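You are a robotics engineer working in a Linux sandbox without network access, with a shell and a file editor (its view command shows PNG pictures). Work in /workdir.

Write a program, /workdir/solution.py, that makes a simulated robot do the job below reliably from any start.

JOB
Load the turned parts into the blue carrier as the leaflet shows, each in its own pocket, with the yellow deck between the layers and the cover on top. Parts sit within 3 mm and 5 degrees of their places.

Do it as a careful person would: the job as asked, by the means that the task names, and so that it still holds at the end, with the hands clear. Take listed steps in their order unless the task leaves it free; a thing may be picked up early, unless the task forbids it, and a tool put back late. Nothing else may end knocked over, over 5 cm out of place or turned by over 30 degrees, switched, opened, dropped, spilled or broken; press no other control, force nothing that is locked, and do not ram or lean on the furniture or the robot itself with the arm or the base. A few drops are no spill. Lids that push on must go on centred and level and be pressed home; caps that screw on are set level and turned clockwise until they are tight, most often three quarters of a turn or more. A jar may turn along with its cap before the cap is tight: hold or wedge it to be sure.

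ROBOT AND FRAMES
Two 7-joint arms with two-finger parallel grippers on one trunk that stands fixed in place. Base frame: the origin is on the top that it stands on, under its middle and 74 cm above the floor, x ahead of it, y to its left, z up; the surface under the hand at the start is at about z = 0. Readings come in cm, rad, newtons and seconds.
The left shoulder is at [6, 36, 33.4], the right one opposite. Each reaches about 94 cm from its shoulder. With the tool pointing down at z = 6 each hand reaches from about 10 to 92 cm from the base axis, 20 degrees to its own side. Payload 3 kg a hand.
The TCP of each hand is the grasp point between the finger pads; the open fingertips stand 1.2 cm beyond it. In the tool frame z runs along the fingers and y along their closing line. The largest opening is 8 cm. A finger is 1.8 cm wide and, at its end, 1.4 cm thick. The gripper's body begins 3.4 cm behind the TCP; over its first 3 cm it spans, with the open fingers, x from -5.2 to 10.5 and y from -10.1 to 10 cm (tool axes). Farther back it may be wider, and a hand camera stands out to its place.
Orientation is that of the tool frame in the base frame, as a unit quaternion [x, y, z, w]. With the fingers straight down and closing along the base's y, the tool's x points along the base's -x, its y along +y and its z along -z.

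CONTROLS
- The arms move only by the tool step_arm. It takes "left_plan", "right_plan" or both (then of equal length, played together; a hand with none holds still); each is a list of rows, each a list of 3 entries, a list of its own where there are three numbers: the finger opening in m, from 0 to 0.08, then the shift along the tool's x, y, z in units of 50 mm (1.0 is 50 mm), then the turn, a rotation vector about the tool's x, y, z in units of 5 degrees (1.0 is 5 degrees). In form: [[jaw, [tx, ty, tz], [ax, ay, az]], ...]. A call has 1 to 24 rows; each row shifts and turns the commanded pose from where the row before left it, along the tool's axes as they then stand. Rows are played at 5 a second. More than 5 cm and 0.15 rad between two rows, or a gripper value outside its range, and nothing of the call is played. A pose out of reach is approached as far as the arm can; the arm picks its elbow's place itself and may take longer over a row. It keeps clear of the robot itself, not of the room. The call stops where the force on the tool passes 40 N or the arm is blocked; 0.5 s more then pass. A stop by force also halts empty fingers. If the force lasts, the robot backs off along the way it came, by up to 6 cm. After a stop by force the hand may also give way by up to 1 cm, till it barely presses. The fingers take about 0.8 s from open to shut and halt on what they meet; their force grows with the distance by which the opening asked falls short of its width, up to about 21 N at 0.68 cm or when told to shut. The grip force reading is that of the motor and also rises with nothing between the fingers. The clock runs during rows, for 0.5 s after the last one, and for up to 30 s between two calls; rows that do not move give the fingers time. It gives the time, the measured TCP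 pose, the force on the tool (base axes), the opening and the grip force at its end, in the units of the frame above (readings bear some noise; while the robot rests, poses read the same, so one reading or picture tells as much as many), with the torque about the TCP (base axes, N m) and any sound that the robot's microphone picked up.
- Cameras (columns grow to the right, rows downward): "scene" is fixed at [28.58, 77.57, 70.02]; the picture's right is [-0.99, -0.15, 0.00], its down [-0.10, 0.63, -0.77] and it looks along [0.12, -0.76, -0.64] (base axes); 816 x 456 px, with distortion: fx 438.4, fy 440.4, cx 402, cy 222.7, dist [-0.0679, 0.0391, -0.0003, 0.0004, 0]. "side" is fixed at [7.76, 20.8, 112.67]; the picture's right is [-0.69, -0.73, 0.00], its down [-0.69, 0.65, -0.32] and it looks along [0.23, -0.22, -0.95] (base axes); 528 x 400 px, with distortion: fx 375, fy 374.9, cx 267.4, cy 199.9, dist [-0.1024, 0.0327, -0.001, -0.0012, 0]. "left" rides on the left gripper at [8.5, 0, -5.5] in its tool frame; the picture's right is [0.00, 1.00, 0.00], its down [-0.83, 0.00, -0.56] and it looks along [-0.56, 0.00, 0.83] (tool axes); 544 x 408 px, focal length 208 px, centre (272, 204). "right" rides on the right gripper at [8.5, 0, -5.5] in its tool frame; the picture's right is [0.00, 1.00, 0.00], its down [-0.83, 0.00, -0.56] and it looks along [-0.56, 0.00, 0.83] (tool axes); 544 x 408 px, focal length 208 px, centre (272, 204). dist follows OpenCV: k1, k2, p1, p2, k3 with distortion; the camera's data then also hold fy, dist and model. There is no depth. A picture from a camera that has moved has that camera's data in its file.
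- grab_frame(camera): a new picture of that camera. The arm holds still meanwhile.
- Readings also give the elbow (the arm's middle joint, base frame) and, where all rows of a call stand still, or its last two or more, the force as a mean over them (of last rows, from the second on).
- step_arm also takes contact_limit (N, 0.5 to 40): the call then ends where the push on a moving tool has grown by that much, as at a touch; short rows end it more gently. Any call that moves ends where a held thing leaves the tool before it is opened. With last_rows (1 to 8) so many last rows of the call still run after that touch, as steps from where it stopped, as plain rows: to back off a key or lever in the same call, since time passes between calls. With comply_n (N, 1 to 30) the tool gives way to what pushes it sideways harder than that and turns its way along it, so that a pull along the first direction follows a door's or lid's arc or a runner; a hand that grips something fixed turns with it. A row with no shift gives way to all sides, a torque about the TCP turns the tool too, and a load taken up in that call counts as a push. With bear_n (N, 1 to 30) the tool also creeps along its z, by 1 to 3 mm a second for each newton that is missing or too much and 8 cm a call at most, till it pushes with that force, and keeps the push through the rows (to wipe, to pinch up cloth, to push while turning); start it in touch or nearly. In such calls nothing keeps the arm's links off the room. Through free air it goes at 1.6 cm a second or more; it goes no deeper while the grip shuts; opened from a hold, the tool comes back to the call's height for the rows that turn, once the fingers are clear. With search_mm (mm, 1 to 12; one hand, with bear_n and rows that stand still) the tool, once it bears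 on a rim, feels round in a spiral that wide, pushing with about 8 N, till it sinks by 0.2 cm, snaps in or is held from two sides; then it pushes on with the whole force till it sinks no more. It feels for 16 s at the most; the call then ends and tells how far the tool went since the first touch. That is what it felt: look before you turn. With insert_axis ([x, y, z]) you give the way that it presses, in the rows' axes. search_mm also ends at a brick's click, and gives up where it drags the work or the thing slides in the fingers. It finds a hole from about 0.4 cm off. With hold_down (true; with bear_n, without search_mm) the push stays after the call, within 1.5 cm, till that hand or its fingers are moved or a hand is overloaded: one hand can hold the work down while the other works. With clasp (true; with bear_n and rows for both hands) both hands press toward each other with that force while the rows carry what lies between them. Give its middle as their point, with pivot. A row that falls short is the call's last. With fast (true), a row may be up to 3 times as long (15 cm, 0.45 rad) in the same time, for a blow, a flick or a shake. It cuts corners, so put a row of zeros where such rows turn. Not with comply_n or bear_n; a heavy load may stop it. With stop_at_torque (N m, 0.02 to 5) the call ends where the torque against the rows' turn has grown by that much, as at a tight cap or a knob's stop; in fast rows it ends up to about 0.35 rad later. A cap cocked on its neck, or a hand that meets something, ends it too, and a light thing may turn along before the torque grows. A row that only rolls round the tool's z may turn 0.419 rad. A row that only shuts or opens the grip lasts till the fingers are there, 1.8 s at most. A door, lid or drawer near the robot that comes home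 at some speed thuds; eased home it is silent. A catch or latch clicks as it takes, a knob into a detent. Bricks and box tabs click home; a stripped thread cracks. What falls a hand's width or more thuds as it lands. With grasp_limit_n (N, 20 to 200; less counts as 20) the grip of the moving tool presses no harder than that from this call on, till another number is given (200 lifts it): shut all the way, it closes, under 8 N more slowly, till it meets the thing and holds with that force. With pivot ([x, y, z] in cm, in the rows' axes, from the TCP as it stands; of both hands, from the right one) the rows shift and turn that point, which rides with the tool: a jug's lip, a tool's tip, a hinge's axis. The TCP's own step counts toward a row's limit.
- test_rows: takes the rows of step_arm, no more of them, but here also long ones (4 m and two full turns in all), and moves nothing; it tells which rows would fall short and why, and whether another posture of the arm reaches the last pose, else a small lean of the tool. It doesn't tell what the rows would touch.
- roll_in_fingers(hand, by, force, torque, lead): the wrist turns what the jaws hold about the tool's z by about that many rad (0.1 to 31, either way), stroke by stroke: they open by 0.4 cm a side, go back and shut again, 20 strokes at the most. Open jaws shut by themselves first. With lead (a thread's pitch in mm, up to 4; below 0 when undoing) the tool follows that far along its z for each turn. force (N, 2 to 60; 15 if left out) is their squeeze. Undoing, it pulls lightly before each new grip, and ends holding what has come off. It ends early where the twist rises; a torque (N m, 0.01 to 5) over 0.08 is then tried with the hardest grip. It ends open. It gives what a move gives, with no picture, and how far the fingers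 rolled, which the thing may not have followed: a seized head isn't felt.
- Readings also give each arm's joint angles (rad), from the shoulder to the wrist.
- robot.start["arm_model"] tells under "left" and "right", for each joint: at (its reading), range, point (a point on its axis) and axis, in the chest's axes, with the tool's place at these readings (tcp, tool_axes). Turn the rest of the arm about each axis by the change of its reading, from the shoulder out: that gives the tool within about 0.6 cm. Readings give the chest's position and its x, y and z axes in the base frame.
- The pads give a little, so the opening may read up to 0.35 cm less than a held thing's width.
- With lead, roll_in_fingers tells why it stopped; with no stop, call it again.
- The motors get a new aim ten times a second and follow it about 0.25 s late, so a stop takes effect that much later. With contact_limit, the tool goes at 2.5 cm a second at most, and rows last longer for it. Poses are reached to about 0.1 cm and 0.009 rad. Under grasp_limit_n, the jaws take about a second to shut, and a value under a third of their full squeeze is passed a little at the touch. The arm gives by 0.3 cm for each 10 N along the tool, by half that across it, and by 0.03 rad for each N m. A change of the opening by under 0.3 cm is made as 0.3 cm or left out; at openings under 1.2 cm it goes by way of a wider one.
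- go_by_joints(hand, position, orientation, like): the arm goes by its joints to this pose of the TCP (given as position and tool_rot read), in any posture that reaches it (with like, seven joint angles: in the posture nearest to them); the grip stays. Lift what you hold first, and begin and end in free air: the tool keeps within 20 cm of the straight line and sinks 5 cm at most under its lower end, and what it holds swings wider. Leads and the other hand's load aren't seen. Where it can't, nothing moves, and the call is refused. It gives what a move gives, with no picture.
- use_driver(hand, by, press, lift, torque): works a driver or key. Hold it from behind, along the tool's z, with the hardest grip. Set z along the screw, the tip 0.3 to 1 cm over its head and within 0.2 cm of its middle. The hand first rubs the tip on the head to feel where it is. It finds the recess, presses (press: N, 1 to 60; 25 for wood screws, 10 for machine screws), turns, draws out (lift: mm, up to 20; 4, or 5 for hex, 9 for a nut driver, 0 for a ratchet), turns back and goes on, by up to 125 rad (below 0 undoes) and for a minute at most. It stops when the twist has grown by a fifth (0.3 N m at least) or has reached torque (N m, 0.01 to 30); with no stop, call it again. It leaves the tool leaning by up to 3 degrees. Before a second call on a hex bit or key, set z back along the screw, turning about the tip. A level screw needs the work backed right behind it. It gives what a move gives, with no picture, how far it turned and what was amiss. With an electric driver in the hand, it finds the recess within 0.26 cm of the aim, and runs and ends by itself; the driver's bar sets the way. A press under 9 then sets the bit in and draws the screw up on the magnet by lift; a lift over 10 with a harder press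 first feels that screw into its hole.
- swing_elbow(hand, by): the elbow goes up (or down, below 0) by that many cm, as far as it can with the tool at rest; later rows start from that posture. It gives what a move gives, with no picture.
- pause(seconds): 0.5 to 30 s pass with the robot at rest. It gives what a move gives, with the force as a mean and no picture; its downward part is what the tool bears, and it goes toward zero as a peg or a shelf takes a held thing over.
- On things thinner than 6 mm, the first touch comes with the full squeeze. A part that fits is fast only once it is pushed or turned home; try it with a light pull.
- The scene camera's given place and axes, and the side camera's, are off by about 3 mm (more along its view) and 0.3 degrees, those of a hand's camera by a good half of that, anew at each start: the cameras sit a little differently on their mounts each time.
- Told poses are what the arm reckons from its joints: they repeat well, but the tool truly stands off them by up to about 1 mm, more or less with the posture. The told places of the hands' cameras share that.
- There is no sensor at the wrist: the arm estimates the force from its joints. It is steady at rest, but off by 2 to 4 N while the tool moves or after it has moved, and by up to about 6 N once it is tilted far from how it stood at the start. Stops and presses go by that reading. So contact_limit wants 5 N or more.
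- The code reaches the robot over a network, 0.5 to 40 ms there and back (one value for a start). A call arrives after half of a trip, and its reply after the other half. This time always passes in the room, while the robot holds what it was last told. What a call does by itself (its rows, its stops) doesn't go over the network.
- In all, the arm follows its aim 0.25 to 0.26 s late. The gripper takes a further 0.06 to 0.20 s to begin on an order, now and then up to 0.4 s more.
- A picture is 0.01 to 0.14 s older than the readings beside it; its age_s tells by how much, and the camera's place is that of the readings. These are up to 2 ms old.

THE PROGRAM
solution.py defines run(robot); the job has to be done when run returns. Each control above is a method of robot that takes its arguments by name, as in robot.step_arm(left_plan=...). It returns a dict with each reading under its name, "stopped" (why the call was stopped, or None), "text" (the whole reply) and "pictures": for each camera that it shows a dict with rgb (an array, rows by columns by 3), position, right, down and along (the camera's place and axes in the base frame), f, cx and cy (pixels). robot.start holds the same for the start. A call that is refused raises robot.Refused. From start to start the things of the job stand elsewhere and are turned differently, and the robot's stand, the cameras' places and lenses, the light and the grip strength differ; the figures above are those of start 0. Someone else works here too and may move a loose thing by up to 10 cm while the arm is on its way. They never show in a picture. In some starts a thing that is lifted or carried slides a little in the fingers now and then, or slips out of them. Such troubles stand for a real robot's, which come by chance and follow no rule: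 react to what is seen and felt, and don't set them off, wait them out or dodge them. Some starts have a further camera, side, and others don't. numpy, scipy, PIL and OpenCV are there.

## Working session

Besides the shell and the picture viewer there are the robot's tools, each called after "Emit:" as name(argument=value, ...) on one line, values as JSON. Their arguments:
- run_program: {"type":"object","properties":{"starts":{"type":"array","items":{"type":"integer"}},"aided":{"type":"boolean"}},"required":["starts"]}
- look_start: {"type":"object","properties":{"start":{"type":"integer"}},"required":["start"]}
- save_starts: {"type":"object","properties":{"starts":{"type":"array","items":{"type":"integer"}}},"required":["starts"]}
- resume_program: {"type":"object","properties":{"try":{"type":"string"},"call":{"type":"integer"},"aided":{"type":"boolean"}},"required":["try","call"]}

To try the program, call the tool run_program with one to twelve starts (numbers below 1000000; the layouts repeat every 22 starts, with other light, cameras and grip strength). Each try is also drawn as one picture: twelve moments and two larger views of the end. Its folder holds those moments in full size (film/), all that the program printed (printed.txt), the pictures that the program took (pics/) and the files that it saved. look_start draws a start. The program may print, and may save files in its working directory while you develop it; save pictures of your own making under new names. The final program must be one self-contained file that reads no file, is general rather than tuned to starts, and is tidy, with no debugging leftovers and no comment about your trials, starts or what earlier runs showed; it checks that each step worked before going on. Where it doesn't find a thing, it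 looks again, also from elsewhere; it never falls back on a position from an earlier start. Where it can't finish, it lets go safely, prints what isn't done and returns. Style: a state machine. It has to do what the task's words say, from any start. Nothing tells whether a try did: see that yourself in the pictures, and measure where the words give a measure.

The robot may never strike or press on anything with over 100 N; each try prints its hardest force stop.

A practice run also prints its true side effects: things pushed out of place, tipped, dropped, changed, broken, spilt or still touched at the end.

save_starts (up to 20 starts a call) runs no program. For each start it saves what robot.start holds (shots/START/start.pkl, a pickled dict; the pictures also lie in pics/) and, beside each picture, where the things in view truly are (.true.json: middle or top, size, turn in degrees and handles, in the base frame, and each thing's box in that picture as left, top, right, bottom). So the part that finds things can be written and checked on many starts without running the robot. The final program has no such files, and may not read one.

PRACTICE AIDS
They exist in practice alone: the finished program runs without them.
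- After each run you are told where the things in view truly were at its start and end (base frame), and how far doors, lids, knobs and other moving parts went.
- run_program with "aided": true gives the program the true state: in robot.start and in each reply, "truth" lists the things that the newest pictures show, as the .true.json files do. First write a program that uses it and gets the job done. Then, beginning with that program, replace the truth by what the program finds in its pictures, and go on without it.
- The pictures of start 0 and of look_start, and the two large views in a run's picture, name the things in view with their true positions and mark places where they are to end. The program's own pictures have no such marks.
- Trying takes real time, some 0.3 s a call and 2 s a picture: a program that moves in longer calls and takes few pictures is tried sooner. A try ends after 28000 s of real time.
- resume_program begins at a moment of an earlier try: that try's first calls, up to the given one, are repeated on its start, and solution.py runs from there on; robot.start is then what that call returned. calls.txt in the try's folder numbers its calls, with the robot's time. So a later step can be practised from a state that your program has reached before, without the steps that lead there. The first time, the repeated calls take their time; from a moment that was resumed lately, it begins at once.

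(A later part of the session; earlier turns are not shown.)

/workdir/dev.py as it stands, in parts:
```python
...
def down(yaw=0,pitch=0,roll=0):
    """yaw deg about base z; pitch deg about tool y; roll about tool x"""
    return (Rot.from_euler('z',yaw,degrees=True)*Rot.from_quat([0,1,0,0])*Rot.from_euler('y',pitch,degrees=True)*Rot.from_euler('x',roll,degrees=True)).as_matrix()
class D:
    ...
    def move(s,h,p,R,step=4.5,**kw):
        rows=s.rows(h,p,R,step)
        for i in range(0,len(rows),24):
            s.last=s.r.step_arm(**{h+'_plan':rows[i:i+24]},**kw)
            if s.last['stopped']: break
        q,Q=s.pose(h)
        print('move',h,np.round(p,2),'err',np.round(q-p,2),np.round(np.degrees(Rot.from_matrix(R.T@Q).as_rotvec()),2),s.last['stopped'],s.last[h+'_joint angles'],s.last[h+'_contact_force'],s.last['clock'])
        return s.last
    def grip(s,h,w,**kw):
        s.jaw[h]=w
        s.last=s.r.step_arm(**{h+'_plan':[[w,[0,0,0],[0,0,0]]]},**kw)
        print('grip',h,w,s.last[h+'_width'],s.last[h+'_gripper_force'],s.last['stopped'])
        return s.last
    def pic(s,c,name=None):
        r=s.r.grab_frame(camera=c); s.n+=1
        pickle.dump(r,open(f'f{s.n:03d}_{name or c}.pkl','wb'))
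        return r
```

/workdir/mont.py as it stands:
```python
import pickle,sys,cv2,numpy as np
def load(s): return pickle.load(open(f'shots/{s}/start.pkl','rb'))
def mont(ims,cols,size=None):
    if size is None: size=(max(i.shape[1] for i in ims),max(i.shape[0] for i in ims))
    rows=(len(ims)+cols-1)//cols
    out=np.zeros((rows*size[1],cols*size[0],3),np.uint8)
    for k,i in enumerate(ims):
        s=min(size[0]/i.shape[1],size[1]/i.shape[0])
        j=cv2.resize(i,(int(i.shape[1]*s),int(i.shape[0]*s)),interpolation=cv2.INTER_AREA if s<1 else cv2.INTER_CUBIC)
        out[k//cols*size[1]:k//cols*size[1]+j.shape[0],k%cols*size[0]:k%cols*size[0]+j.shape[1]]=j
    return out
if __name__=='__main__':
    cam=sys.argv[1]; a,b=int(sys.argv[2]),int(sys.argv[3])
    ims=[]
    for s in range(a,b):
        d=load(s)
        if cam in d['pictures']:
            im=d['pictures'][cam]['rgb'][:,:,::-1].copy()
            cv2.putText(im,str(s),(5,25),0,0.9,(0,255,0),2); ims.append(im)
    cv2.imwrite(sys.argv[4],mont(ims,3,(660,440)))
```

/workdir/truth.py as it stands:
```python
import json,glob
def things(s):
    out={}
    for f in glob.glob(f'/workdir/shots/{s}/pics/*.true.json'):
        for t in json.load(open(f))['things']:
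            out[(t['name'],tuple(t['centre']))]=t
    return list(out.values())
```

View /workdir/tmp/a.png

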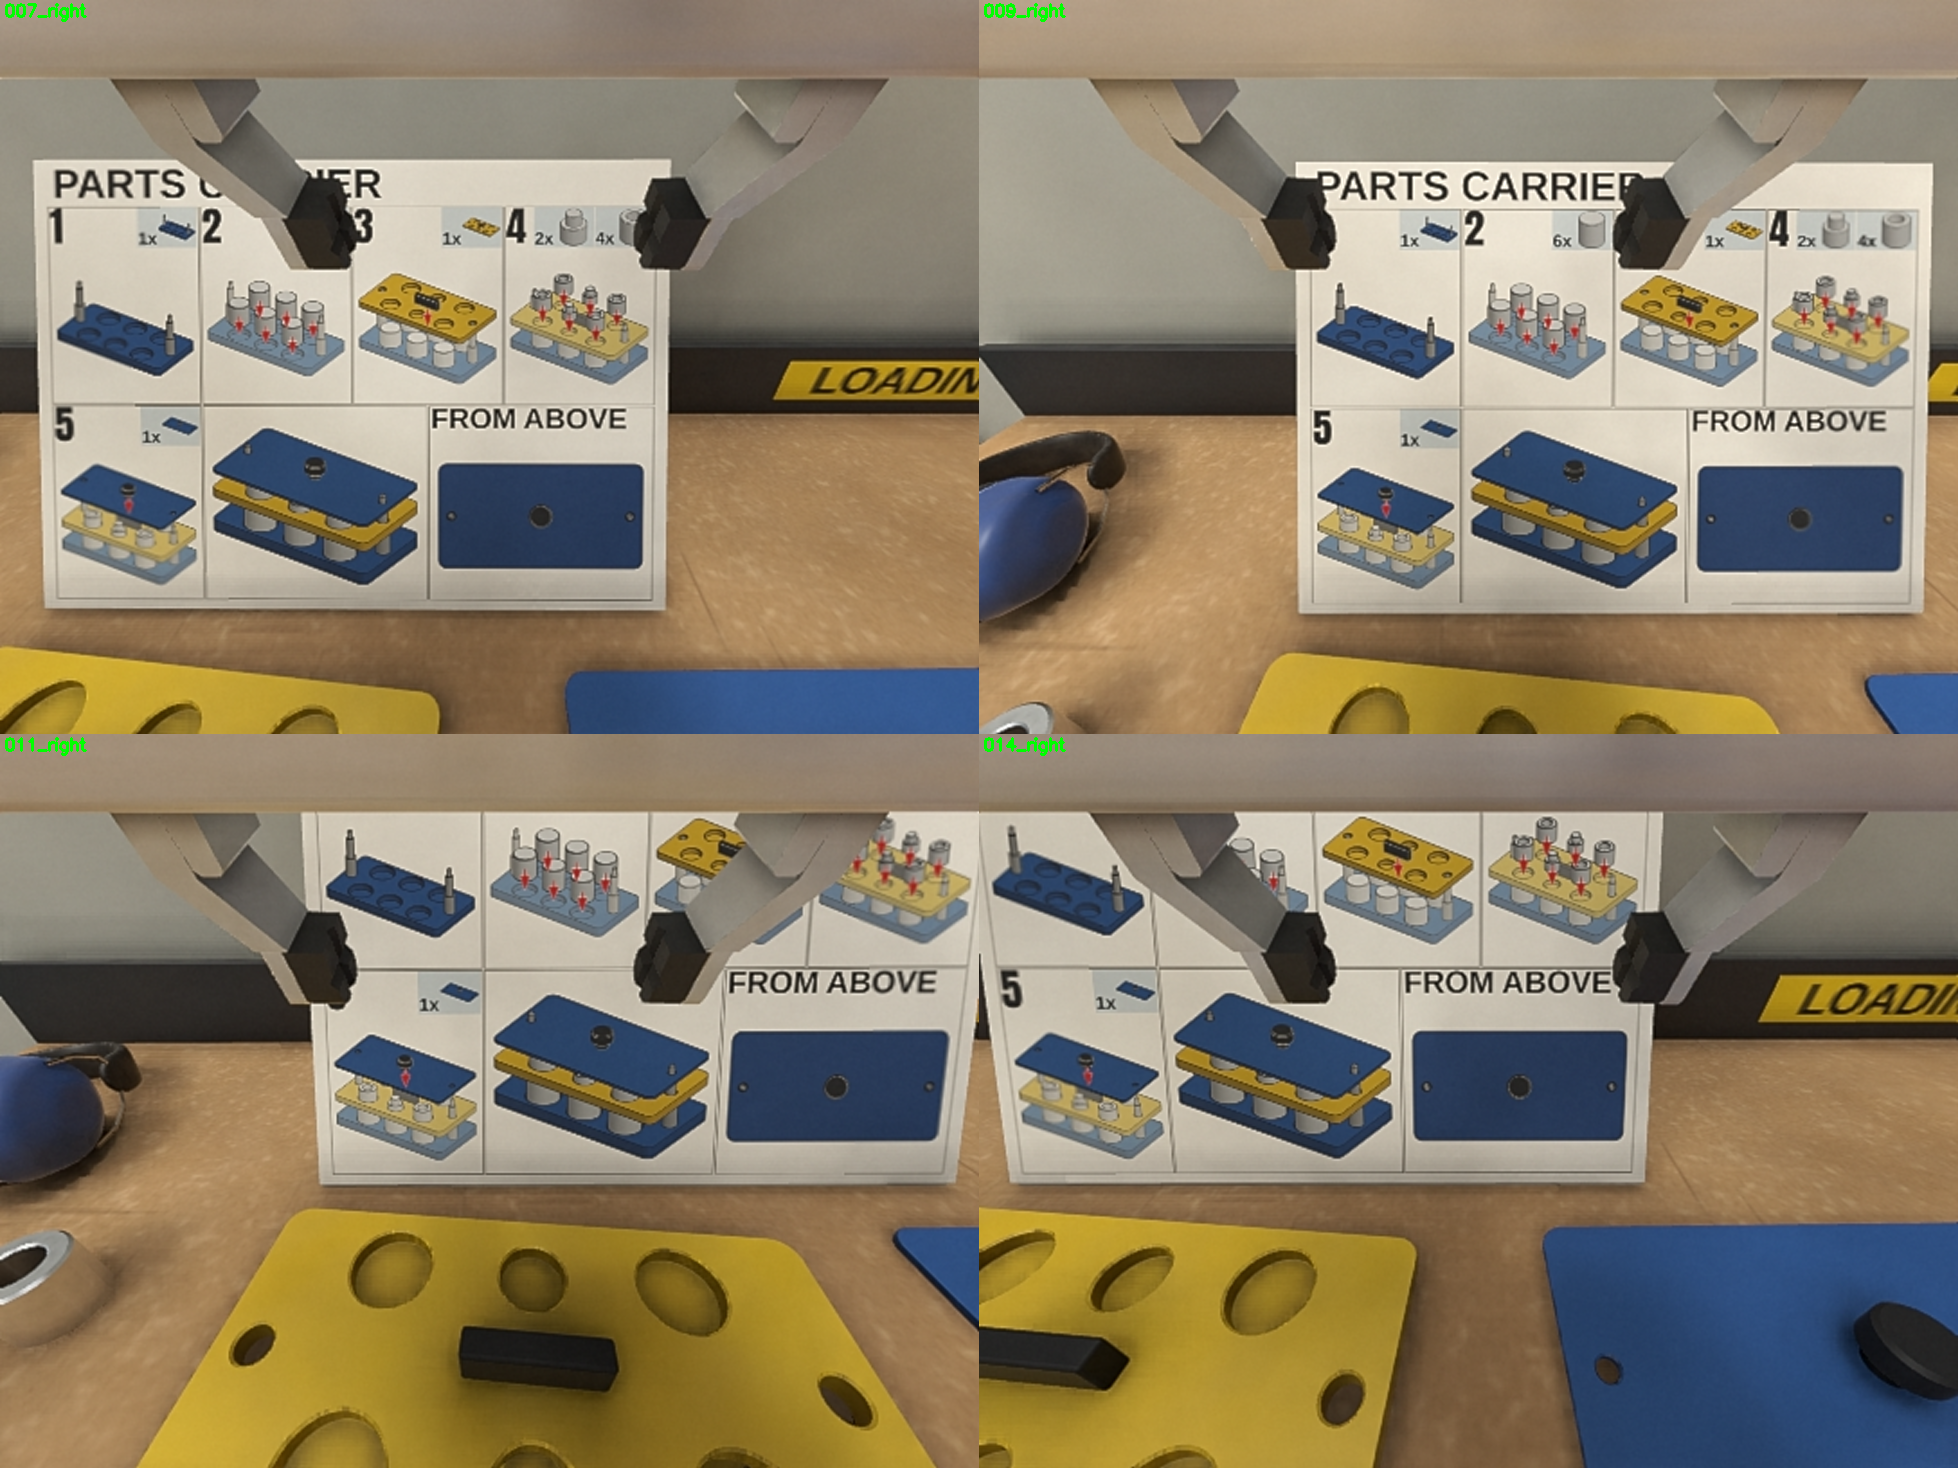

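View /workdir/tmp/b.png

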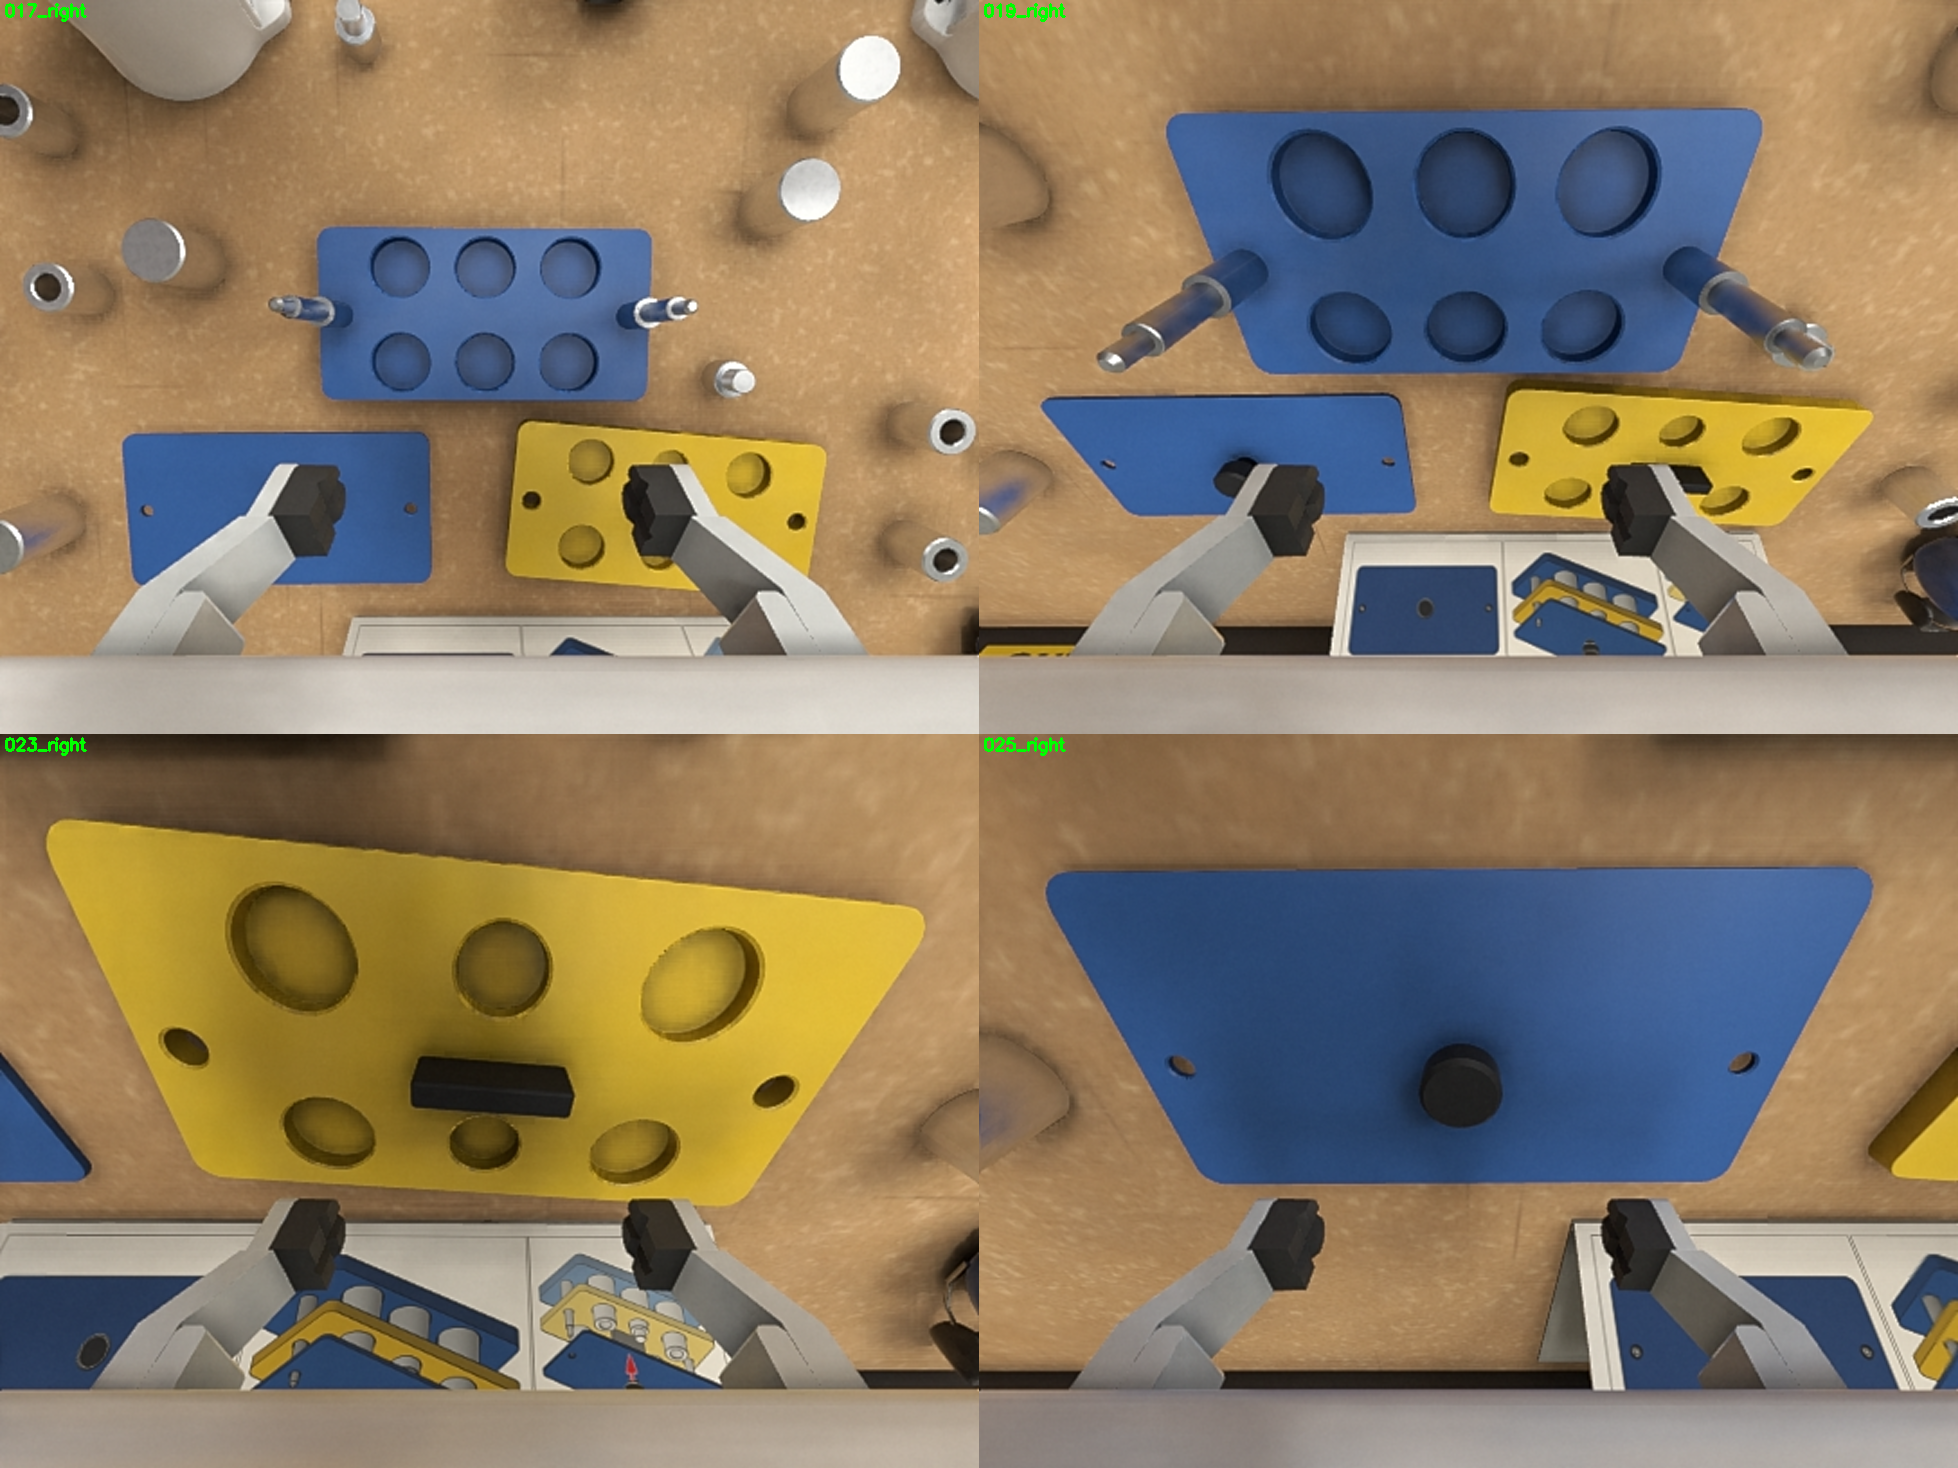

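```bash
cd /workdir; python3 - <<'E'
from truth import things
import numpy as np
for s in range(22):
    T=things(s)
    P=[t for t in T if t['name'] in('large turned spacer','bored bush','stepped spigot')]
    xy=np.array([t['centre'][:2] for t in P]); r=np.array([t['size'][0]/2 for t in P])
    d=np.linalg.norm(xy[:,None]-xy[None],axis=2)+np.eye(len(P))*99
    db=np.minimum(np.linalg.norm(xy-[6,36],axis=1),np.linalg.norm(xy-[6,-36],axis=1))
    o=np.argsort(db)
    print(s,len(P),'mind %.1f'%d.min(),'d0 %.1f'%np.linalg.norm(xy,axis=1).min(),[(P[i]['name'].split()[-1][:3],*xy[i].tolist(),round(float(db[i]),1)) for i in o if db[i]<17])
E
cat > geo.py <<'E'
import numpy as np,cv2,json
def cam(f):
    c=json.load(open(f[:-4]+'.json')); c['rgb']=cv2.imread(f)[:,:,::-1].copy(); return c
def proj(c,P):
    R=np.array([c['right'],c['down'],c['along']]); q=(np.asarray(P,float)-c['position'])@R.T
    return np.stack([q[...,0]/q[...,2]*c['f']+c['cx']-.5,q[...,1]/q[...,2]*c['f']+c['cy']-.5],-1)
def ortho(c,x0,x1,y0,y1,z,res):
    X,Y=np.meshgrid(np.arange(x0,x1,1/res),np.arange(y0,y1,1/res),indexing='ij')
    uv=proj(c,np.stack([X,Y,np.full_like(X,z)],-1)).astype(np.float32)
    im=cv2.remap(c['rgb'][:,:,::-1],uv[...,0],uv[...,1],cv2.INTER_CUBIC)
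    for x in range(int(np.ceil(x0)),int(x1)+1):
        for y in range(int(np.ceil(y0)),int(y1)+1):
            cv2.circle(im,(int((y-y0)*res),int((x-x0)*res)),2 if x%5==0 and y%5==0 else 1,(0,0,255),-1)
    return im
E
python3 - <<'E'
from geo import *
from mont import mont
P='runs/003_start0/pics/'
a=ortho(cam(P+'019_right.png'),23,40,-26,6,1.6,30)
b=ortho(cam(P+'023_right.png'),40,58,-10,22,1.6,30)
c=ortho(cam(P+'025_right.png'),41,58,-45,-13,0.5,30)
d=cv2.resize(cv2.imread(P+'019_right.png')[110:230,350:510],None,fx=4.5,fy=4.5,interpolation=cv2.INTER_CUBIC)
cv2.imwrite('tmp/a.png',mont([a,b,c,d],2))
E
```

```text
0 12 mind 9.6 d0 22.2 [('bus', 16.0, -47.2, 15.0), ('spi', 8.4, -20.5, 15.7)]
1 12 mind 8.1 d0 11.9 [('spa', 19.0, 43.5, 15.0), ('spa', 12.5, 20.8, 16.5)]
2 12 mind 7.6 d0 19.5 [('bus', 14.1, -49.2, 15.5), ('spi', 15.8, -22.4, 16.8)]
3 12 mind 6.5 d0 10.1 [('spa', 17.8, -47.2, 16.3)]
4 12 mind 8.9 d0 13.5 [('spa', 14.7, -22.2, 16.3), ('spa', 16.3, 23.0, 16.6)]
5 12 mind 9.2 d0 11.0 [('spa', 13.8, 21.0, 16.9)]
6 12 mind 7.8 d0 10.9 [('spi', 17.6, -27.8, 14.2), ('spa', 20.5, 29.4, 15.9)]
7 12 mind 7.2 d0 17.0 [('spa', 21.2, -32.7, 15.6)]
8 12 mind 7.2 d0 10.9 [('spa', 17.1, -47.5, 16.0), ('bus', 21.8, -32.9, 16.1)]
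9 12 mind 6.9 d0 10.3 []
10 12 mind 8.2 d0 26.6 [('bus', 18.4, -41.6, 13.6)]
11 12 mind 10.6 d0 13.3 [('bus', 15.6, -22.8, 16.3)]
12 12 mind 8.5 d0 12.9 []
13 12 mind 6.7 d0 16.4 [('spa', 17.4, 45.3, 14.7)]
14 12 mind 7.5 d0 16.9 [('spi', 17.0, -26.5, 14.5), ('spa', 12.0, 20.8, 16.3)]
15 12 mind 7.9 d0 19.0 [('bus', 10.4, -21.6, 15.1), ('spi', 19.6, -44.3, 15.9)]
16 12 mind 10.1 d0 13.5 []
17 12 mind 5.7 d0 20.7 [('spi', 14.3, -45.1, 12.3)]
18 12 mind 8.0 d0 14.8 [('spa', 22.2, 40.6, 16.8)]
19 12 mind 9.3 d0 10.0 [('spi', 14.1, -25.5, 13.3), ('spa', 20.5, 32.6, 14.9), ('bus', 10.2, -50.5, 15.1)]
20 12 mind 10.3 d0 16.3 [('spa', 10.7, -46.8, 11.8), ('spa', 7.6, 19.5, 16.6)]
21 12 mind 7.4 d0 11.6 [('spa', 10.7, 47.8, 12.7)]
```

View /workdir/tmp/a.png

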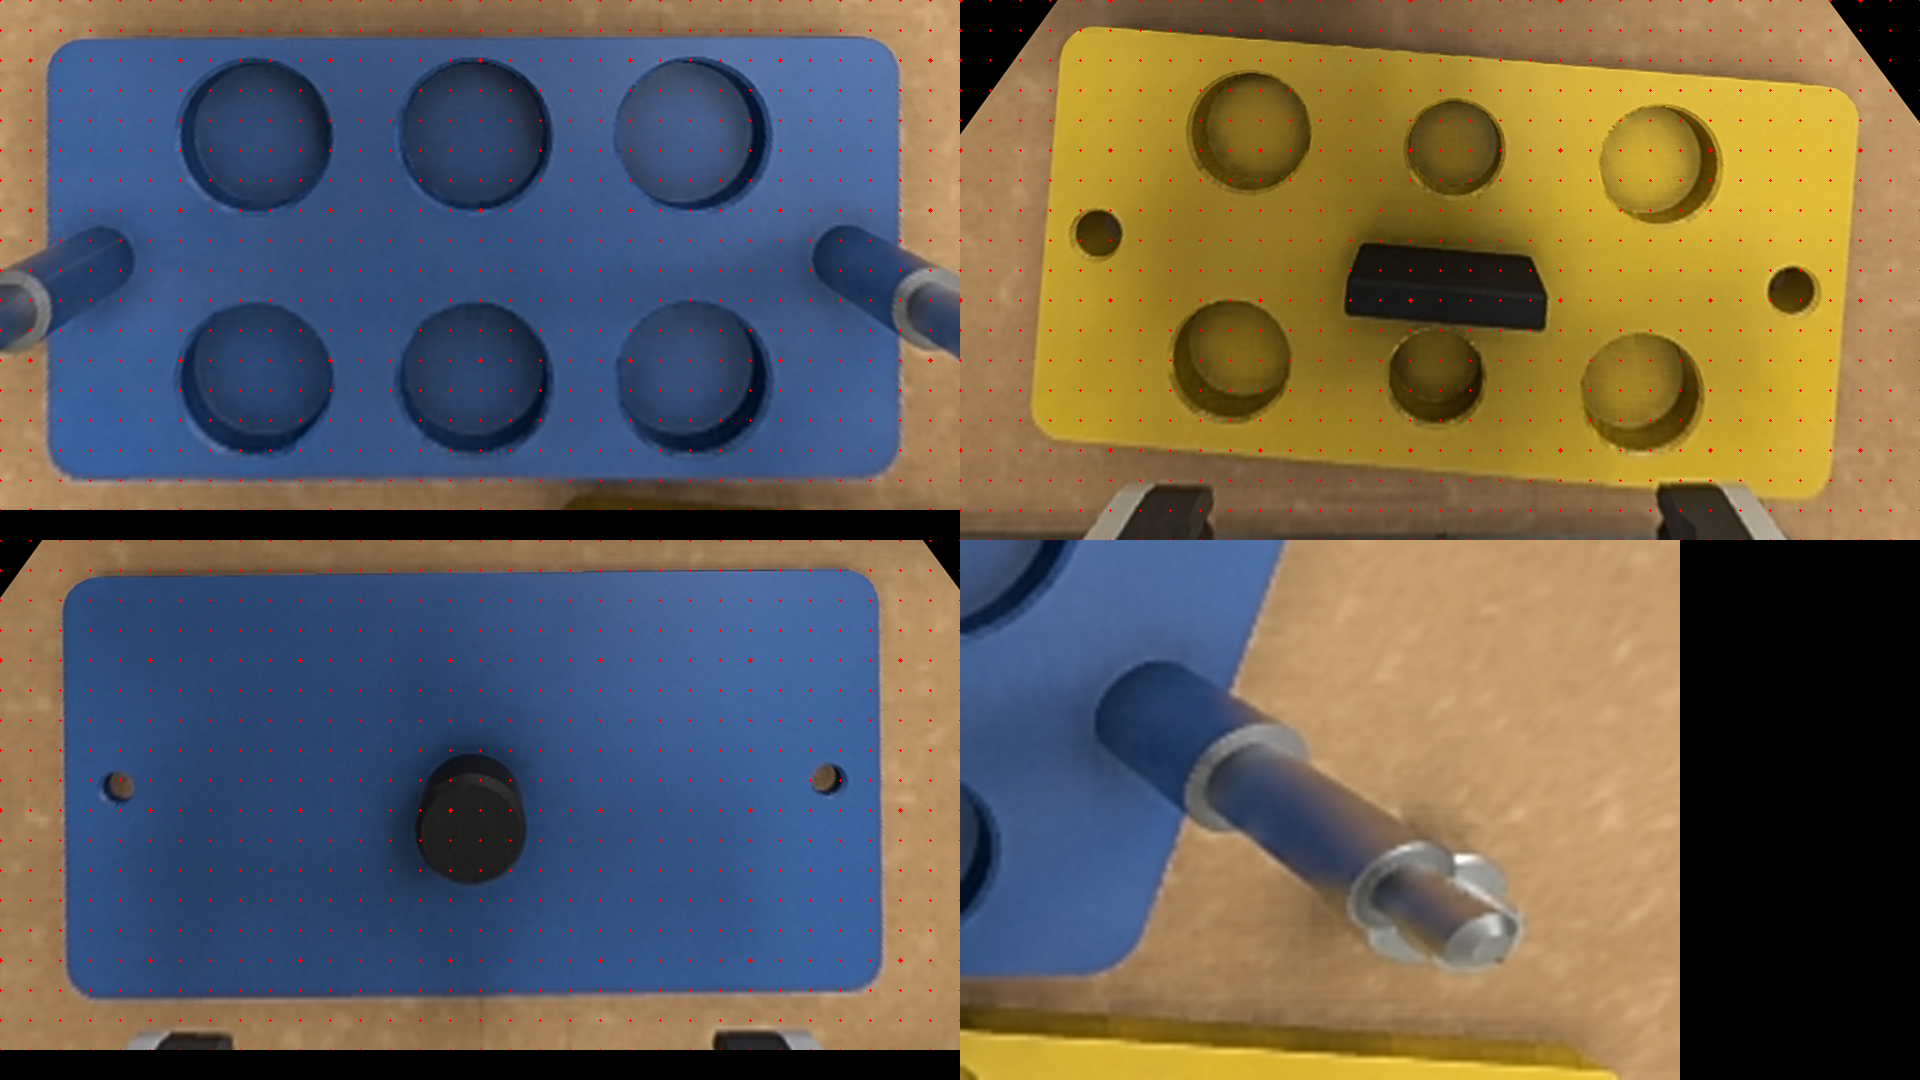

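```bash
cd /workdir; cat > kin.py <<'E'
import numpy as np
from scipy.spatial.transform import Rotation as Rot
class Kin:
    def __init__(s,start,h):
        m=start['arm_model'][h]; A=np.array(start['chest axes']).T; c=np.array(start['chest position'])
        s.at=np.array(m['at']); s.lo,s.hi=np.array(m['range']).T
        s.pt=np.array(m['point'])@A.T+c; s.ax=np.array(m['axis'])@A.T; s.ax/=np.linalg.norm(s.ax,axis=1)[:,None]
        s.tcp=A@m['tcp']+c; s.R=A@np.array(m['tool_axes']).T
        s.K=np.array([np.cross(np.eye(3),a) for a in s.ax])
    def frames(s,q):
        q=np.atleast_2d(q); d=(q-s.at)[...,None,None]
        Rj=np.eye(3)+np.sin(d)*s.K+(1-np.cos(d))*(s.K@s.K)
        R=np.broadcast_to(np.eye(3),(len(q),3,3)); t=np.zeros((len(q),3)); Rs=[];ts=[]
        for j in range(7):
            Rn=R@Rj[:,j]; t=t+(R-Rn)@s.pt[j]; R=Rn; Rs.append(R); ts.append(t)
        return np.stack(Rs,1),np.stack(ts,1)
    def fk(s,q):
        R,t=s.frames(q); return R[:,6]@s.tcp+t[:,6],R[:,6]@s.R
    def ik(s,p,Rt,q,n=60,margin=0.08,w=None):
        q=np.array(np.atleast_2d(q),float)
        for i in range(n):
            R,t=s.frames(q); P=R[:,6]@s.tcp+t[:,6]
            e=np.concatenate([(p-P)/30,Rot.from_matrix(Rt@(R[:,6]@s.R).transpose(0,2,1)).as_rotvec()],1)
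            ax=np.einsum('njab,jb->nja',R,s.ax); pt=np.einsum('njab,jb->nja',R,s.pt)+t
            J=np.concatenate([np.cross(ax,P[:,None]-pt)/30,ax],2)
            if w is not None: J=J*w[:,None]
            dq=(J@np.linalg.solve(J.transpose(0,2,1)@J+1e-3*np.eye(6),e[...,None]))[...,0]
            dq*=np.minimum(1,0.4/np.abs(dq).max(1,keepdims=True).clip(1e-9))
            q=np.clip(q+dq,s.lo+margin,s.hi-margin)
        return q,np.linalg.norm(e,axis=1)
E
python3 - <<'E'
from kin import *
from dev import down
from mont import load
np.set_printoptions(precision=2,suppress=True,linewidth=150)
st=load(0)
for h in('left','right'):
    k=Kin(st,h)
    R,t=k.frames(np.array([0,0,0,np.pi/2,0,np.pi/2,0.]))
    print(np.einsum('njab,jb->nja',R,k.ax)[0].tolist().__repr__()[:0],np.c_[np.einsum('njab,jb->nja',R,k.ax)[0],(np.einsum('njab,jb->nja',R,k.pt)+t)[0]],k.fk([0,0,0,np.pi/2,0,np.pi/2,0.]))
print(k.fk([0.314, 0.463, 0.483, 1.995, -0.826, 0.614, 1.388])[0],k.fk([-0.634, 0.284, 0.712, 2.555, -0.478, 0.408, 0.497])[0])
w=np.array([1,1,1,1,0,1,1.])
for r in(12,15,20,25,30,35):
  for z in(3,12,20):
    q5=np.array([0,.5,1,1.5,2,2.4,2.75])
    q=np.array([[0,0.2,0,2.8,a,0.2,-a] for a in q5])
    q,e=k.ik(np.array([6+r,-36,z]),down(90),q,w=w,n=300,margin=0.03)
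    print(r,z,' | '.join(str(a) for a,b in zip(q,e) if b<2e-3))
E
```

```text
 [[ 0.    0.   -1.    6.01 35.98 33.4 ]
 [ 0.    1.    0.    6.01 35.98 33.4 ]
 [ 0.   -0.   -1.    6.02 35.97 65.  ]
 [ 0.    1.    0.   14.27 35.98 65.01]
 [-1.    0.    0.   52.66 35.96 73.25]
 [ 0.    1.    0.   52.66 35.96 73.25]
 [ 0.   -0.    1.   61.47 35.95 62.55]] (array([[61.46, 35.95, 52.55]]), array([[[-1.,  0., -0.],
        [ 0.,  1.,  0.],
        [ 0.,  0., -1.]]]))
 [[  0.     0.     1.     5.99 -36.02  33.4 ]
 [  0.     1.    -0.     5.99 -36.02  33.4 ]
 [  0.    -0.     1.     5.99 -36.02  65.  ]
 [  0.     1.     0.    14.24 -36.02  65.  ]
 [  1.    -0.    -0.    52.64 -36.04  73.25]
 [  0.     1.    -0.    52.64 -36.04  73.25]
 [  0.    -0.    -1.    61.44 -36.05  62.55]] (array([[ 61.44, -36.04,  52.55]]), array([[[-1.,  0.,  0.],
        [ 0.,  1., -0.],
        [-0., -0., -1.]]]))
[[53.03  7.91 16.96]] [[ 50.08 -29.     9.02]]
12 3 
12 12 
12 20 
15 3 [ 0.77  0.22 -0.32  3.01  2.4   0.1  -3.52]
15 12 
15 20 
20 3 [ 0.87  0.24 -0.41  2.96  2.    0.11 -3.11]
20 12 
20 20 
25 3 [-0.39  0.32  0.69  2.91  1.5  -0.2  -2.79] | [-0.2   0.33  0.49  2.78  2.   -0.17 -3.31]
25 12 
25 20 
30 3 [ 0.    0.22 -0.    2.97  0.   -0.05 -1.57] | [ 0.05  0.23  0.08  2.95  0.5  -0.04 -1.93] | [ 0.31  0.25 -0.05  2.89  1.    0.02 -2.32] | [ 1.3   0.48 -0.92  2.81  1.5   0.38 -2.63] | [-0.54  0.5   0.76  2.61  2.   -0.37 -3.45]
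30 12 [ 2.16  0.51 -1.87  2.96  1.    0.59 -2.24] | [ 1.99  1.32 -1.58  2.91  1.5   1.33 -2.48]
30 20 [ 0.   -0.57 -0.    3.    0.    0.71 -1.57] | [-0.48 -0.65  0.6   2.98  0.5   0.79 -1.92] | [ 2.21  1.01 -2.03  2.92  1.    1.12 -2.28]
35 3 [ 0.    0.27 -0.    2.83  0.    0.04 -1.57] | [ 0.24  0.28 -0.12  2.81  0.5   0.07 -1.94] | [ 0.68  0.34 -0.45  2.74  1.    0.17 -2.31] | [ 1.43  0.75 -1.09  2.68  1.5   0.65 -2.58] | [-0.66  0.67  0.86  2.42  2.   -0.54 -3.55]
35 12 [ 0.   -0.1  -0.    2.88  0.    0.36 -1.57] | [ 2.11  0.21 -1.99  2.86  0.5   0.41 -1.92] | [ 1.86  0.52 -1.64  2.8   1.    0.63 -2.26] | [ 1.82  1.34 -1.55  2.75  1.5   1.36 -2.49]
35 20 [ 0.   -0.38 -0.    2.85  0.    0.67 -1.57] | [ 2.47  0.49 -2.38  2.83  0.5   0.74 -1.93] | [ 2.03  0.91 -1.92  2.77  1.    1.07 -2.29]
```

```bash
cd /workdir; cat dev.py kin.py > solution.py; cat >> solution.py <<'E'
def run(robot):
    d=D(robot)
    d.move('left',[40,45,35],down())
    d.move('right',[40,-23,35],down())
    C=np.array([31.5,-10,0])
    def view(c,yaw,pitch,z,back=0,name=None):
        R=down(yaw,pitch); off=R@[8.5,0,-5.5]; off[2]=0
        p=np.array([c[0],c[1],z])-off+down(yaw)@[back,0,0]
        d.move('right',p,R); d.pic('right',name)
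    view(C,0,30,19,0,'base')
    view(C,0,0,16,14,'base')
    view(C,90,20,19,4,'base')
    view(C,180,0,16,12,'base')
    view(C,135,0,16,16,'base')
    view(C,45,0,16,10,'base')
    view(C,-45,0,16,16,'base')
    view(C,-90,20,19,4,'base')
    for C,n in(([49.1,6.4],'deck'),([49.4,-29.1],'cover')):
        view(C,0,30,16,5,n)
        view(C,0,0,16,18,n)
        view(C,70,10,16,14,n)
        view(C,-70,10,16,14,n)
        view(C,0,0,16,8,n)
    for C,n in(([36.9,11.4],'spigot'),):
        view(C,0,0,17,10,n)
        view(C,-90,0,17,10,n)
        view(C,-90,0,7,9,n)
        view(C,-90,30,7,1,n)
        view(C,-90,0,4,9,n)
        view(C,-90,0,17,10,n)
    d.move('right',[45,-10,30],down())
    # left looks at the right hand from the side
    d.move('left',[45,30,35],down(-90,0))
    d.move('left',[45,17,42],down(-90,-56)); d.pic('left','hand')
    d.move('right',[45,-10,30],down(90)); d.pic('left','hand')
    d.grip('right',0.04); d.pic('left','hand'); d.pic('right','f40')
    d.grip('right',0.0); d.pic('right','f0')
    d.grip('right',0.08)
    d.move('right',[45,-10,30],down(0))
    d.move('right',[45,-10,30],down(-90)); d.pic('left','hand')
    d.move('right',[45,-36,30],down(0))
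    d.move('left',[45,17,35],down(-90,0))
    d.move('left',[25,0,25],down(-170,-10)); d.pic('left','stand')
    d.move('left',[22,-8,20],down(-210,-10)); d.pic('left','stand')
    d.move('left',[25,0,25],down(-120,-10)); d.pic('left','stand')
    d.move('left',[45,30,35],down(-30,0))
    k=Kin(robot.start,'right')
    w=np.array([1,1,1,1,0,1,1.])
    for q5 in (1.0,-1.0,0):
        q,e=k.ik(np.array([44,-40,25.]),down(30),[0,0.2,0,2.8,q5,0.2,-q5],w=w,n=300)
        t=time.time()
        try:
            r=robot.go_by_joints(hand='right',position=[44,-40,25],orientation=list(Rot.from_matrix(down(30)).as_quat()),like=list(q[0]))
            print(q.round(3),e,time.time()-t,r['text'])
        except robot.Refused as x: print(q,e,x)
E
```

```text
(no output)
```

Emit:
run_program(starts=[0], aided=true)

```text
start 0: the program ran to its end; ended at 109 s after 77 calls; force stops 0; side effects: none; picture: runs/004_start0/film.png
truly, at the start (base frame, cm): yellow middle deck middle [49.1, 6.4, 1.8], turned -95.0 degrees; blue carrier cover middle [49.4, -29.1, 1.5], turned -90.0 degrees; large turned spacer middle [42.3, 39.8, 2.5], turned -90.0 degrees; bored bush middle [41.1, 29.3, 1.8], turned -33.0 degrees; large turned spacer middle [13.3, 18.6, 2.5], turned -15.0 degrees; stepped spigot middle [36.9, 11.4, 1.8], turned 93.0 degrees; large turned spacer middle [22.1, 14.7, 2.5], turned -145.0 degrees; bored bush middle [16.0, -47.2, 1.8], turned 37.0 degrees; large turned spacer middle [50.3, -49.7, 2.5], turned -170.0 degrees; bored bush middle [52.4, 29.9, 1.8], turned -154.0 degrees; large turned spacer middle [26.8, -35.4, 2.5], turned 152.0 degrees; stepped spigot middle [8.4, -20.5, 1.8], turned 153.0 degrees; large turned spacer middle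 [34.4, -57.8, 2.5], turned -87.0 degrees; bored bush middle [29.5, -45.1, 1.8], turned -15.0 degrees; ear defenders middle [66.0, 44.0, 4.1], turned -70.0 degrees; leaflet middle [69.5, -1.5, 13.3], turned -90.0 degrees
truly, at the end (base frame, cm): yellow middle deck middle [49.1, 6.4, 1.8], turned -95.0 degrees; blue carrier cover middle [49.4, -29.1, 1.5], turned -90.0 degrees; large turned spacer middle [42.3, 39.8, 2.5], turned -90.0 degrees; bored bush middle [41.1, 29.3, 1.8], turned -33.0 degrees; large turned spacer middle [13.3, 18.6, 2.5], turned -15.0 degrees; stepped spigot middle [36.9, 11.4, 1.8], turned 93.0 degrees; large turned spacer middle [22.1, 14.7, 2.5], turned -145.0 degrees; bored bush middle [16.0, -47.2, 1.8], turned 37.0 degrees; large turned spacer middle [50.3, -49.7, 2.5], turned -170.0 degrees; bored bush middle [52.4, 29.9, 1.8], turned -154.0 degrees; large turned spacer middle [26.8, -35.4, 2.5], turned 152.0 degrees; stepped spigot middle [8.4, -20.5, 1.8], turned 153.0 degrees; large turned spacer middle [34.4, -57.8, 2.5], turned -87.0 degrees; bored bush middle [29.5, -45.1, 1.8], turned -15.0 degrees; ear defenders middle [66.0, 44.0, 4.1], turned -70.0 degrees; blue carrier base middle [31.5, -10.0, 6.1], turned -90.0 degrees
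211, -0.485, -0.049, 2.506, -0.033, 1.122, -0.339] [-0.5, 1.8, 1.6] 94.8
[[ 1.78   1.062 -1.948  2.619  1.     1.306 -1.384]] [9.06890395e-16] 1.406735897064209 clock: 96.8
left_position: [44.99, 29.87, 35.17]
left_tool_rot: [0.259, 0.966, 0.004, -0.001]
left_contact_force: [-0.6, 1.9, 1.7]
left_moment: [-0.18, -0.16, -0.07]
left_width: 8.01
left_gripper_force: 0.0
left_joint angles: [0.213, -0.487, -0.049, 2.508, -0.033, 1.122, -0.34]
left_elbow: [-1.21, 37.99, 65.19]
right_position: [44.01, -40.03, 24.96]
right_tool_rot: [-0.259, 0.966, 0.001, 0.0]
right_contact_force: [-1.5, 1.3, 1.8]
right_moment: [-0.36, 0.04, -0.02]
right_width: 7.98
right_gripper_force: 0.0
right_joint angles: [1.787, 1.04, -1.951, 2.621, 0.988, 1.29, -1.375]
right_elbow: [7.9, -9.22, 52.0]
chest position: [0.0, -0.02, 33.4]
chest axes: [[1.0, 0.0, 0.0], [0.0, 1.0, 0.0], [0.0, 0.0, 1.0]]
[[-1.988  1.063  1.948  2.619 -1.     1.307  0.128]] [5.66988636e-16] 4.14917254447937 clock: 104.7
left_position: [45.02, 29.85, 35.17]
left_tool_rot: [0.26, 0.966, 0.004, -0.001]
left_contact_force: [-0.5, 1.9, 1.6]
left_moment: [-0.19, -0.14, -0.07]
left_width: 8.01
left_gripper_force: 0.0
left_joint angles: [0.213, -0.487, -0.049, 2.508, -0.033, 1.122, -0.34]
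left_elbow: [-1.21, 37.99, 65.19]
right_position: [44.0, -40.05, 24.97]
right_tool_rot: [-0.261, 0.965, -0.001, -0.002]
right_contact_force: [0.0, 0.2, 1.0]
right_moment: [-0.18, 0.22, -0.04]
right_width: 7.98
right_gripper_force: 0.2
right_joint angles: [-1.997, 1.045, 1.951, 2.62, -0.99, 1.295, 0.115]
right_elbow: [2.3, -62.69, 51.92]
chest position: [0.0, -0.02, 33.4]
chest axes: [[1.0, -0.0001, 0.0], [0.0001, 1.0, 0.0], [0.0, 0.0, 1.0]]
[[-0.104 -0.389 -0.     2.707  0.     0.823 -0.628]] [3.18282304e-16] 4.615721702575684 clock: 109.4
left_position: [45.02, 29.85, 35.18]
left_tool_rot: [0.259, 0.966, 0.004, -0.001]
left_contact_force: [-0.6, 2.3, 1.6]
left_moment: [-0.12, -0.16, -0.05]
left_width: 8.01
left_gripper_force: 0.1
left_joint angles: [0.213, -0.487, -0.049, 2.508, -0.033, 1.122, -0.34]
left_elbow: [-1.21, 37.99, 65.19]
right_position: [43.97, -40.02, 24.99]
right_tool_rot: [-0.26, 0.966, -0.003, 0.0]
right_contact_force: [-2.5, 2.1, 1.9]
right_moment: [-0.35, -0.04, -0.11]
right_width: 7.98
right_gripper_force: 0.0
right_joint angles: [-0.101, -0.391, -0.002, 2.71, -0.007, 0.82, -0.623]
right_elbow: [1.62, -35.59, 65.8]
chest position: [0.0, -0.02, 33.4]
chest axes: [[1.0, -0.0001, 0.0], [0.0001, 1.0, 0.0], [0.0, 0.0, 1.0]]
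```

```bash
cd /workdir; grep -E '^(move|grip)' runs/004_start0/printed.txt | cut -c1-170 | sed -n '3,12p;22,45p'; cat >> geo.py <<'E'
import pickle,glob
def pk(f):
    r=pickle.load(open(f,'rb')); return list(r['pictures'].values())[0]
E
python3 - <<'E'
from geo import *
from mont import mont
fs=sorted(glob.glob('runs/004_start0/f*hand.pkl'))
ims=[pk(f)['rgb'][::-1,::-1,::-1] for f in fs]
cv2.imwrite('tmp/a.png',mont(ims,2,(980,735)))
fs=sorted(glob.glob('runs/004_start0/f*stand.pkl'))+sorted(glob.glob('runs/004_start0/f*spigot.pkl'))[2:5]+sorted(glob.glob('runs/004_start0/f*_f*.pkl'))+sorted(glob.glob('runs/004_start0/f*base.pkl'))[1:2]
cv2.imwrite('tmp/b.png',mont([pk(f)['rgb'][:,:,::-1] for f in fs],3,(653,490)))
E
```

```text
move right [ 36.11 -10.    19.  ] err [-0.07  0.06  0.09] [ 0.06  0.27 -0.22] None [0.333, 0.026, 0.26, 2.407, 0.304, 1.175, 0.408] [0.3, 0.5, 3.4] 4.8
move right [ 26. -10.  16.] err [ 0.06 -0.03 -0.07] [ 0.   -0.11  0.34] None [0.497, -0.351, 0.501, 2.937, 0.326, 0.538, 0.695] [-0.5, 1.0, 2.0] 6.3
move right [31.5  -7.89 19.  ] err [-0.02  0.09  0.07] [ 0.15  0.11 -0.38] None [0.525, -0.126, 0.396, 2.576, -0.202, 0.97, -0.527] [-1.3, -1.6, 2.0] 9.3
move right [ 35. -10.  16.] err [ 0.02 -0.06  0.02] [0.34 0.11 0.23] None [0.663, -0.141, 0.07, 2.761, 0.024, 0.518, -2.428] [-0.9, 1.0, 2.6] 12.3
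move right [ 36.8 -15.3  16. ] err [-0.04 -0.02 -0.03] [ 0.11 -0.04  0.03] None [0.517, -0.19, 0.082, 2.815, 0.031, 0.515, -1.785] [-1.6, 1.1, 1.8] 14.1
move right [ 30.44 -11.06  16.  ] err [-0.04  0.   -0.06] [ 0.47  0.07 -0.03] None [0.419, -0.272, 0.433, 2.876, 0.213, 0.527, -0.134] [0.1, 0.0, 2.1] 17.1
move right [26.2 -4.7 16. ] err [ 0.07 -0.06  0.04] [0.09 0.21 0.28] None [0.241, -0.258, 0.826, 2.796, 0.372, 0.557, 1.518] [-0.4, -0.2, 1.6] 20.1
move right [ 31.5  -12.11  19.  ] err [0.04 0.06 0.  ] [0.32 0.2  0.06] None [0.304, -0.436, 0.489, 2.932, 0.969, 0.559, 1.518] [-1.7, 0.5, 1.1] 22.1
move right [48.71  6.4  16.  ] err [-0.01  0.12  0.08] [ 0.17 -0.09 -0.19] None [0.339, 0.642, 0.421, 1.641, 0.094, 1.306, 0.684] [0.3, -0.7, 2.4] 25.1
move right [39.6  6.4 16. ] err [-0.07 -0.07 -0.04] [ 0.23 -0.46  0.34] None [0.517, 0.253, 0.382, 2.255, -0.166, 0.656, 1.023] [1.3, 0.2, 2.2] 26.5
move right [36.9 12.9 17. ] err [ 0.03 -0.09 -0.04] [0.08 0.73 0.  ] None [2.059, 0.649, -1.122, 2.07, 0.775, 0.908, 2.068] [-0.8, -0.3, 0.1] 53.9
move right [36.9 11.9  7. ] err [-0.01 -0.07 -0.04] [-0.49 -0.49 -0.16] None [1.951, 0.836, -0.955, 2.063, 0.984, 0.799, 1.946] [-1.2, 0.9, 2.9] 55.1
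move right [36.9   7.79  7.  ] err [0.06 0.02 0.05] [0.39 0.43 0.1 ] None [1.73, 0.565, -0.749, 2.297, 1.785, 0.597, 1.066] [-0.6, 3.0, 0.5] 56.4
move right [36.9 11.9  4. ] err [-0.01 -0.04 -0.02] [-0.16 -0.32  0.49] None [1.88, 0.862, -0.864, 2.042, 1.009, 0.745, 1.943] [-1.1, 0.2, 1.4] 57.8
move right [36.9 12.9 17. ] err [ 0.05 -0.09 -0.08] [-0.24 -0.08  0.  ] None [2.089, 0.696, -1.161, 2.059, 0.81, 0.942, 2.053] [-0.1, -1.0, 0.8] 59.0
move right [ 45 -10  30] err [ 0.09  0.12 -0.07] [-0.46  0.23 -0.34] None [2.573, 0.429, -2.049, 2.356, 0.452, 1.04, 0.237] [-2.0, 1.1, 1.7] 62.0
move left [45 30 35] err [0.01 0.02 0.02] [ 0.24 -0.08  0.16] None [0.396, -0.496, -0.223, 2.508, -0.113, 1.124, -1.326] [0.7, 0.8, 2.2] 64.9
move left [45 17 42] err [-0.03  0.07  0.  ] [-0.07  0.26  0.04] None [0.763, -0.586, -0.543, 2.538, 0.798, 0.986, -1.728] [1.7, 1.6, 1.8] 66.8
move right [ 45 -10  30] err [ 0.07  0.01 -0.05] [-0.24  0.08 -0.16] None [2.559, 0.442, -2.037, 2.354, 0.456, 1.051, -1.335] [-1.6, 0.7, 2.4] 69.8
grip right 0.04 3.99 0.1 None
grip right 0.0 0.0 16.5 None
grip right 0.08 7.98 0.2 None
move right [ 45 -10  30] err [-0.07 -0.03 -0.01] [-0.11 -0.34  0.11] None [2.335, 0.756, -1.897, 2.332, 0.766, 1.215, 0.014] [-1.5, 0.3, 2.4] 76.5
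move right [ 45 -10  30] err [0.02 0.04 0.02] [ 0.16 -0.16  0.16] None [2.19, 1.058, -1.876, 2.288, 0.99, 1.449, 1.431] [-0.4, 0.4, 1.6] 79.5
move right [ 45 -36  30] err [ 0.1  -0.01 -0.15] [-0.46  0.   -0.46] None [2.211, 0.682, -2.271, 2.581, 0.576, 1.117, -0.471] [-1.3, -0.5, 1.6] 82.4
move left [45 17 35] err [ 0.09 -0.07  0.06] [-0.32 -0.16  0.  ] None [0.524, -0.36, -0.065, 2.403, -0.026, 1.091, -1.094] [-0.2, 0.8, 4.4] 84.4
move left [25  0 25] err [-0.08 -0.1  -0.04] [0.09 0.22 0.44] None [1.011, -0.272, 0.024, 2.588, 0.213, 0.899, -2.08] [1.9, 3.5, 2.9] 87.1
move left [22 -8 20] err [-0.02  0.08 -0.07] [ 0.24 -0.52 -0.36] None [1.105, 0.033, 0.086, 2.377, 0.138, 0.883, -2.564] [-2.2, 3.1, 1.0] 88.7
move left [25  0 25] err [ 0.13  0.09 -0.03] [-0.26 -0.61 -0.27] None [0.963, -0.347, 0.082, 2.697, 0.286, 0.716, -1.258] [1.4, 0.0, 0.4] 91.7
move left [45 30 35] err [ 0.   -0.08  0.16] [-0.27  0.31 -0.09] None [0.211, -0.485, -0.049, 2.506, -0.033, 1.122, -0.339] [-0.5, 1.8, 1.6] 94.8
```

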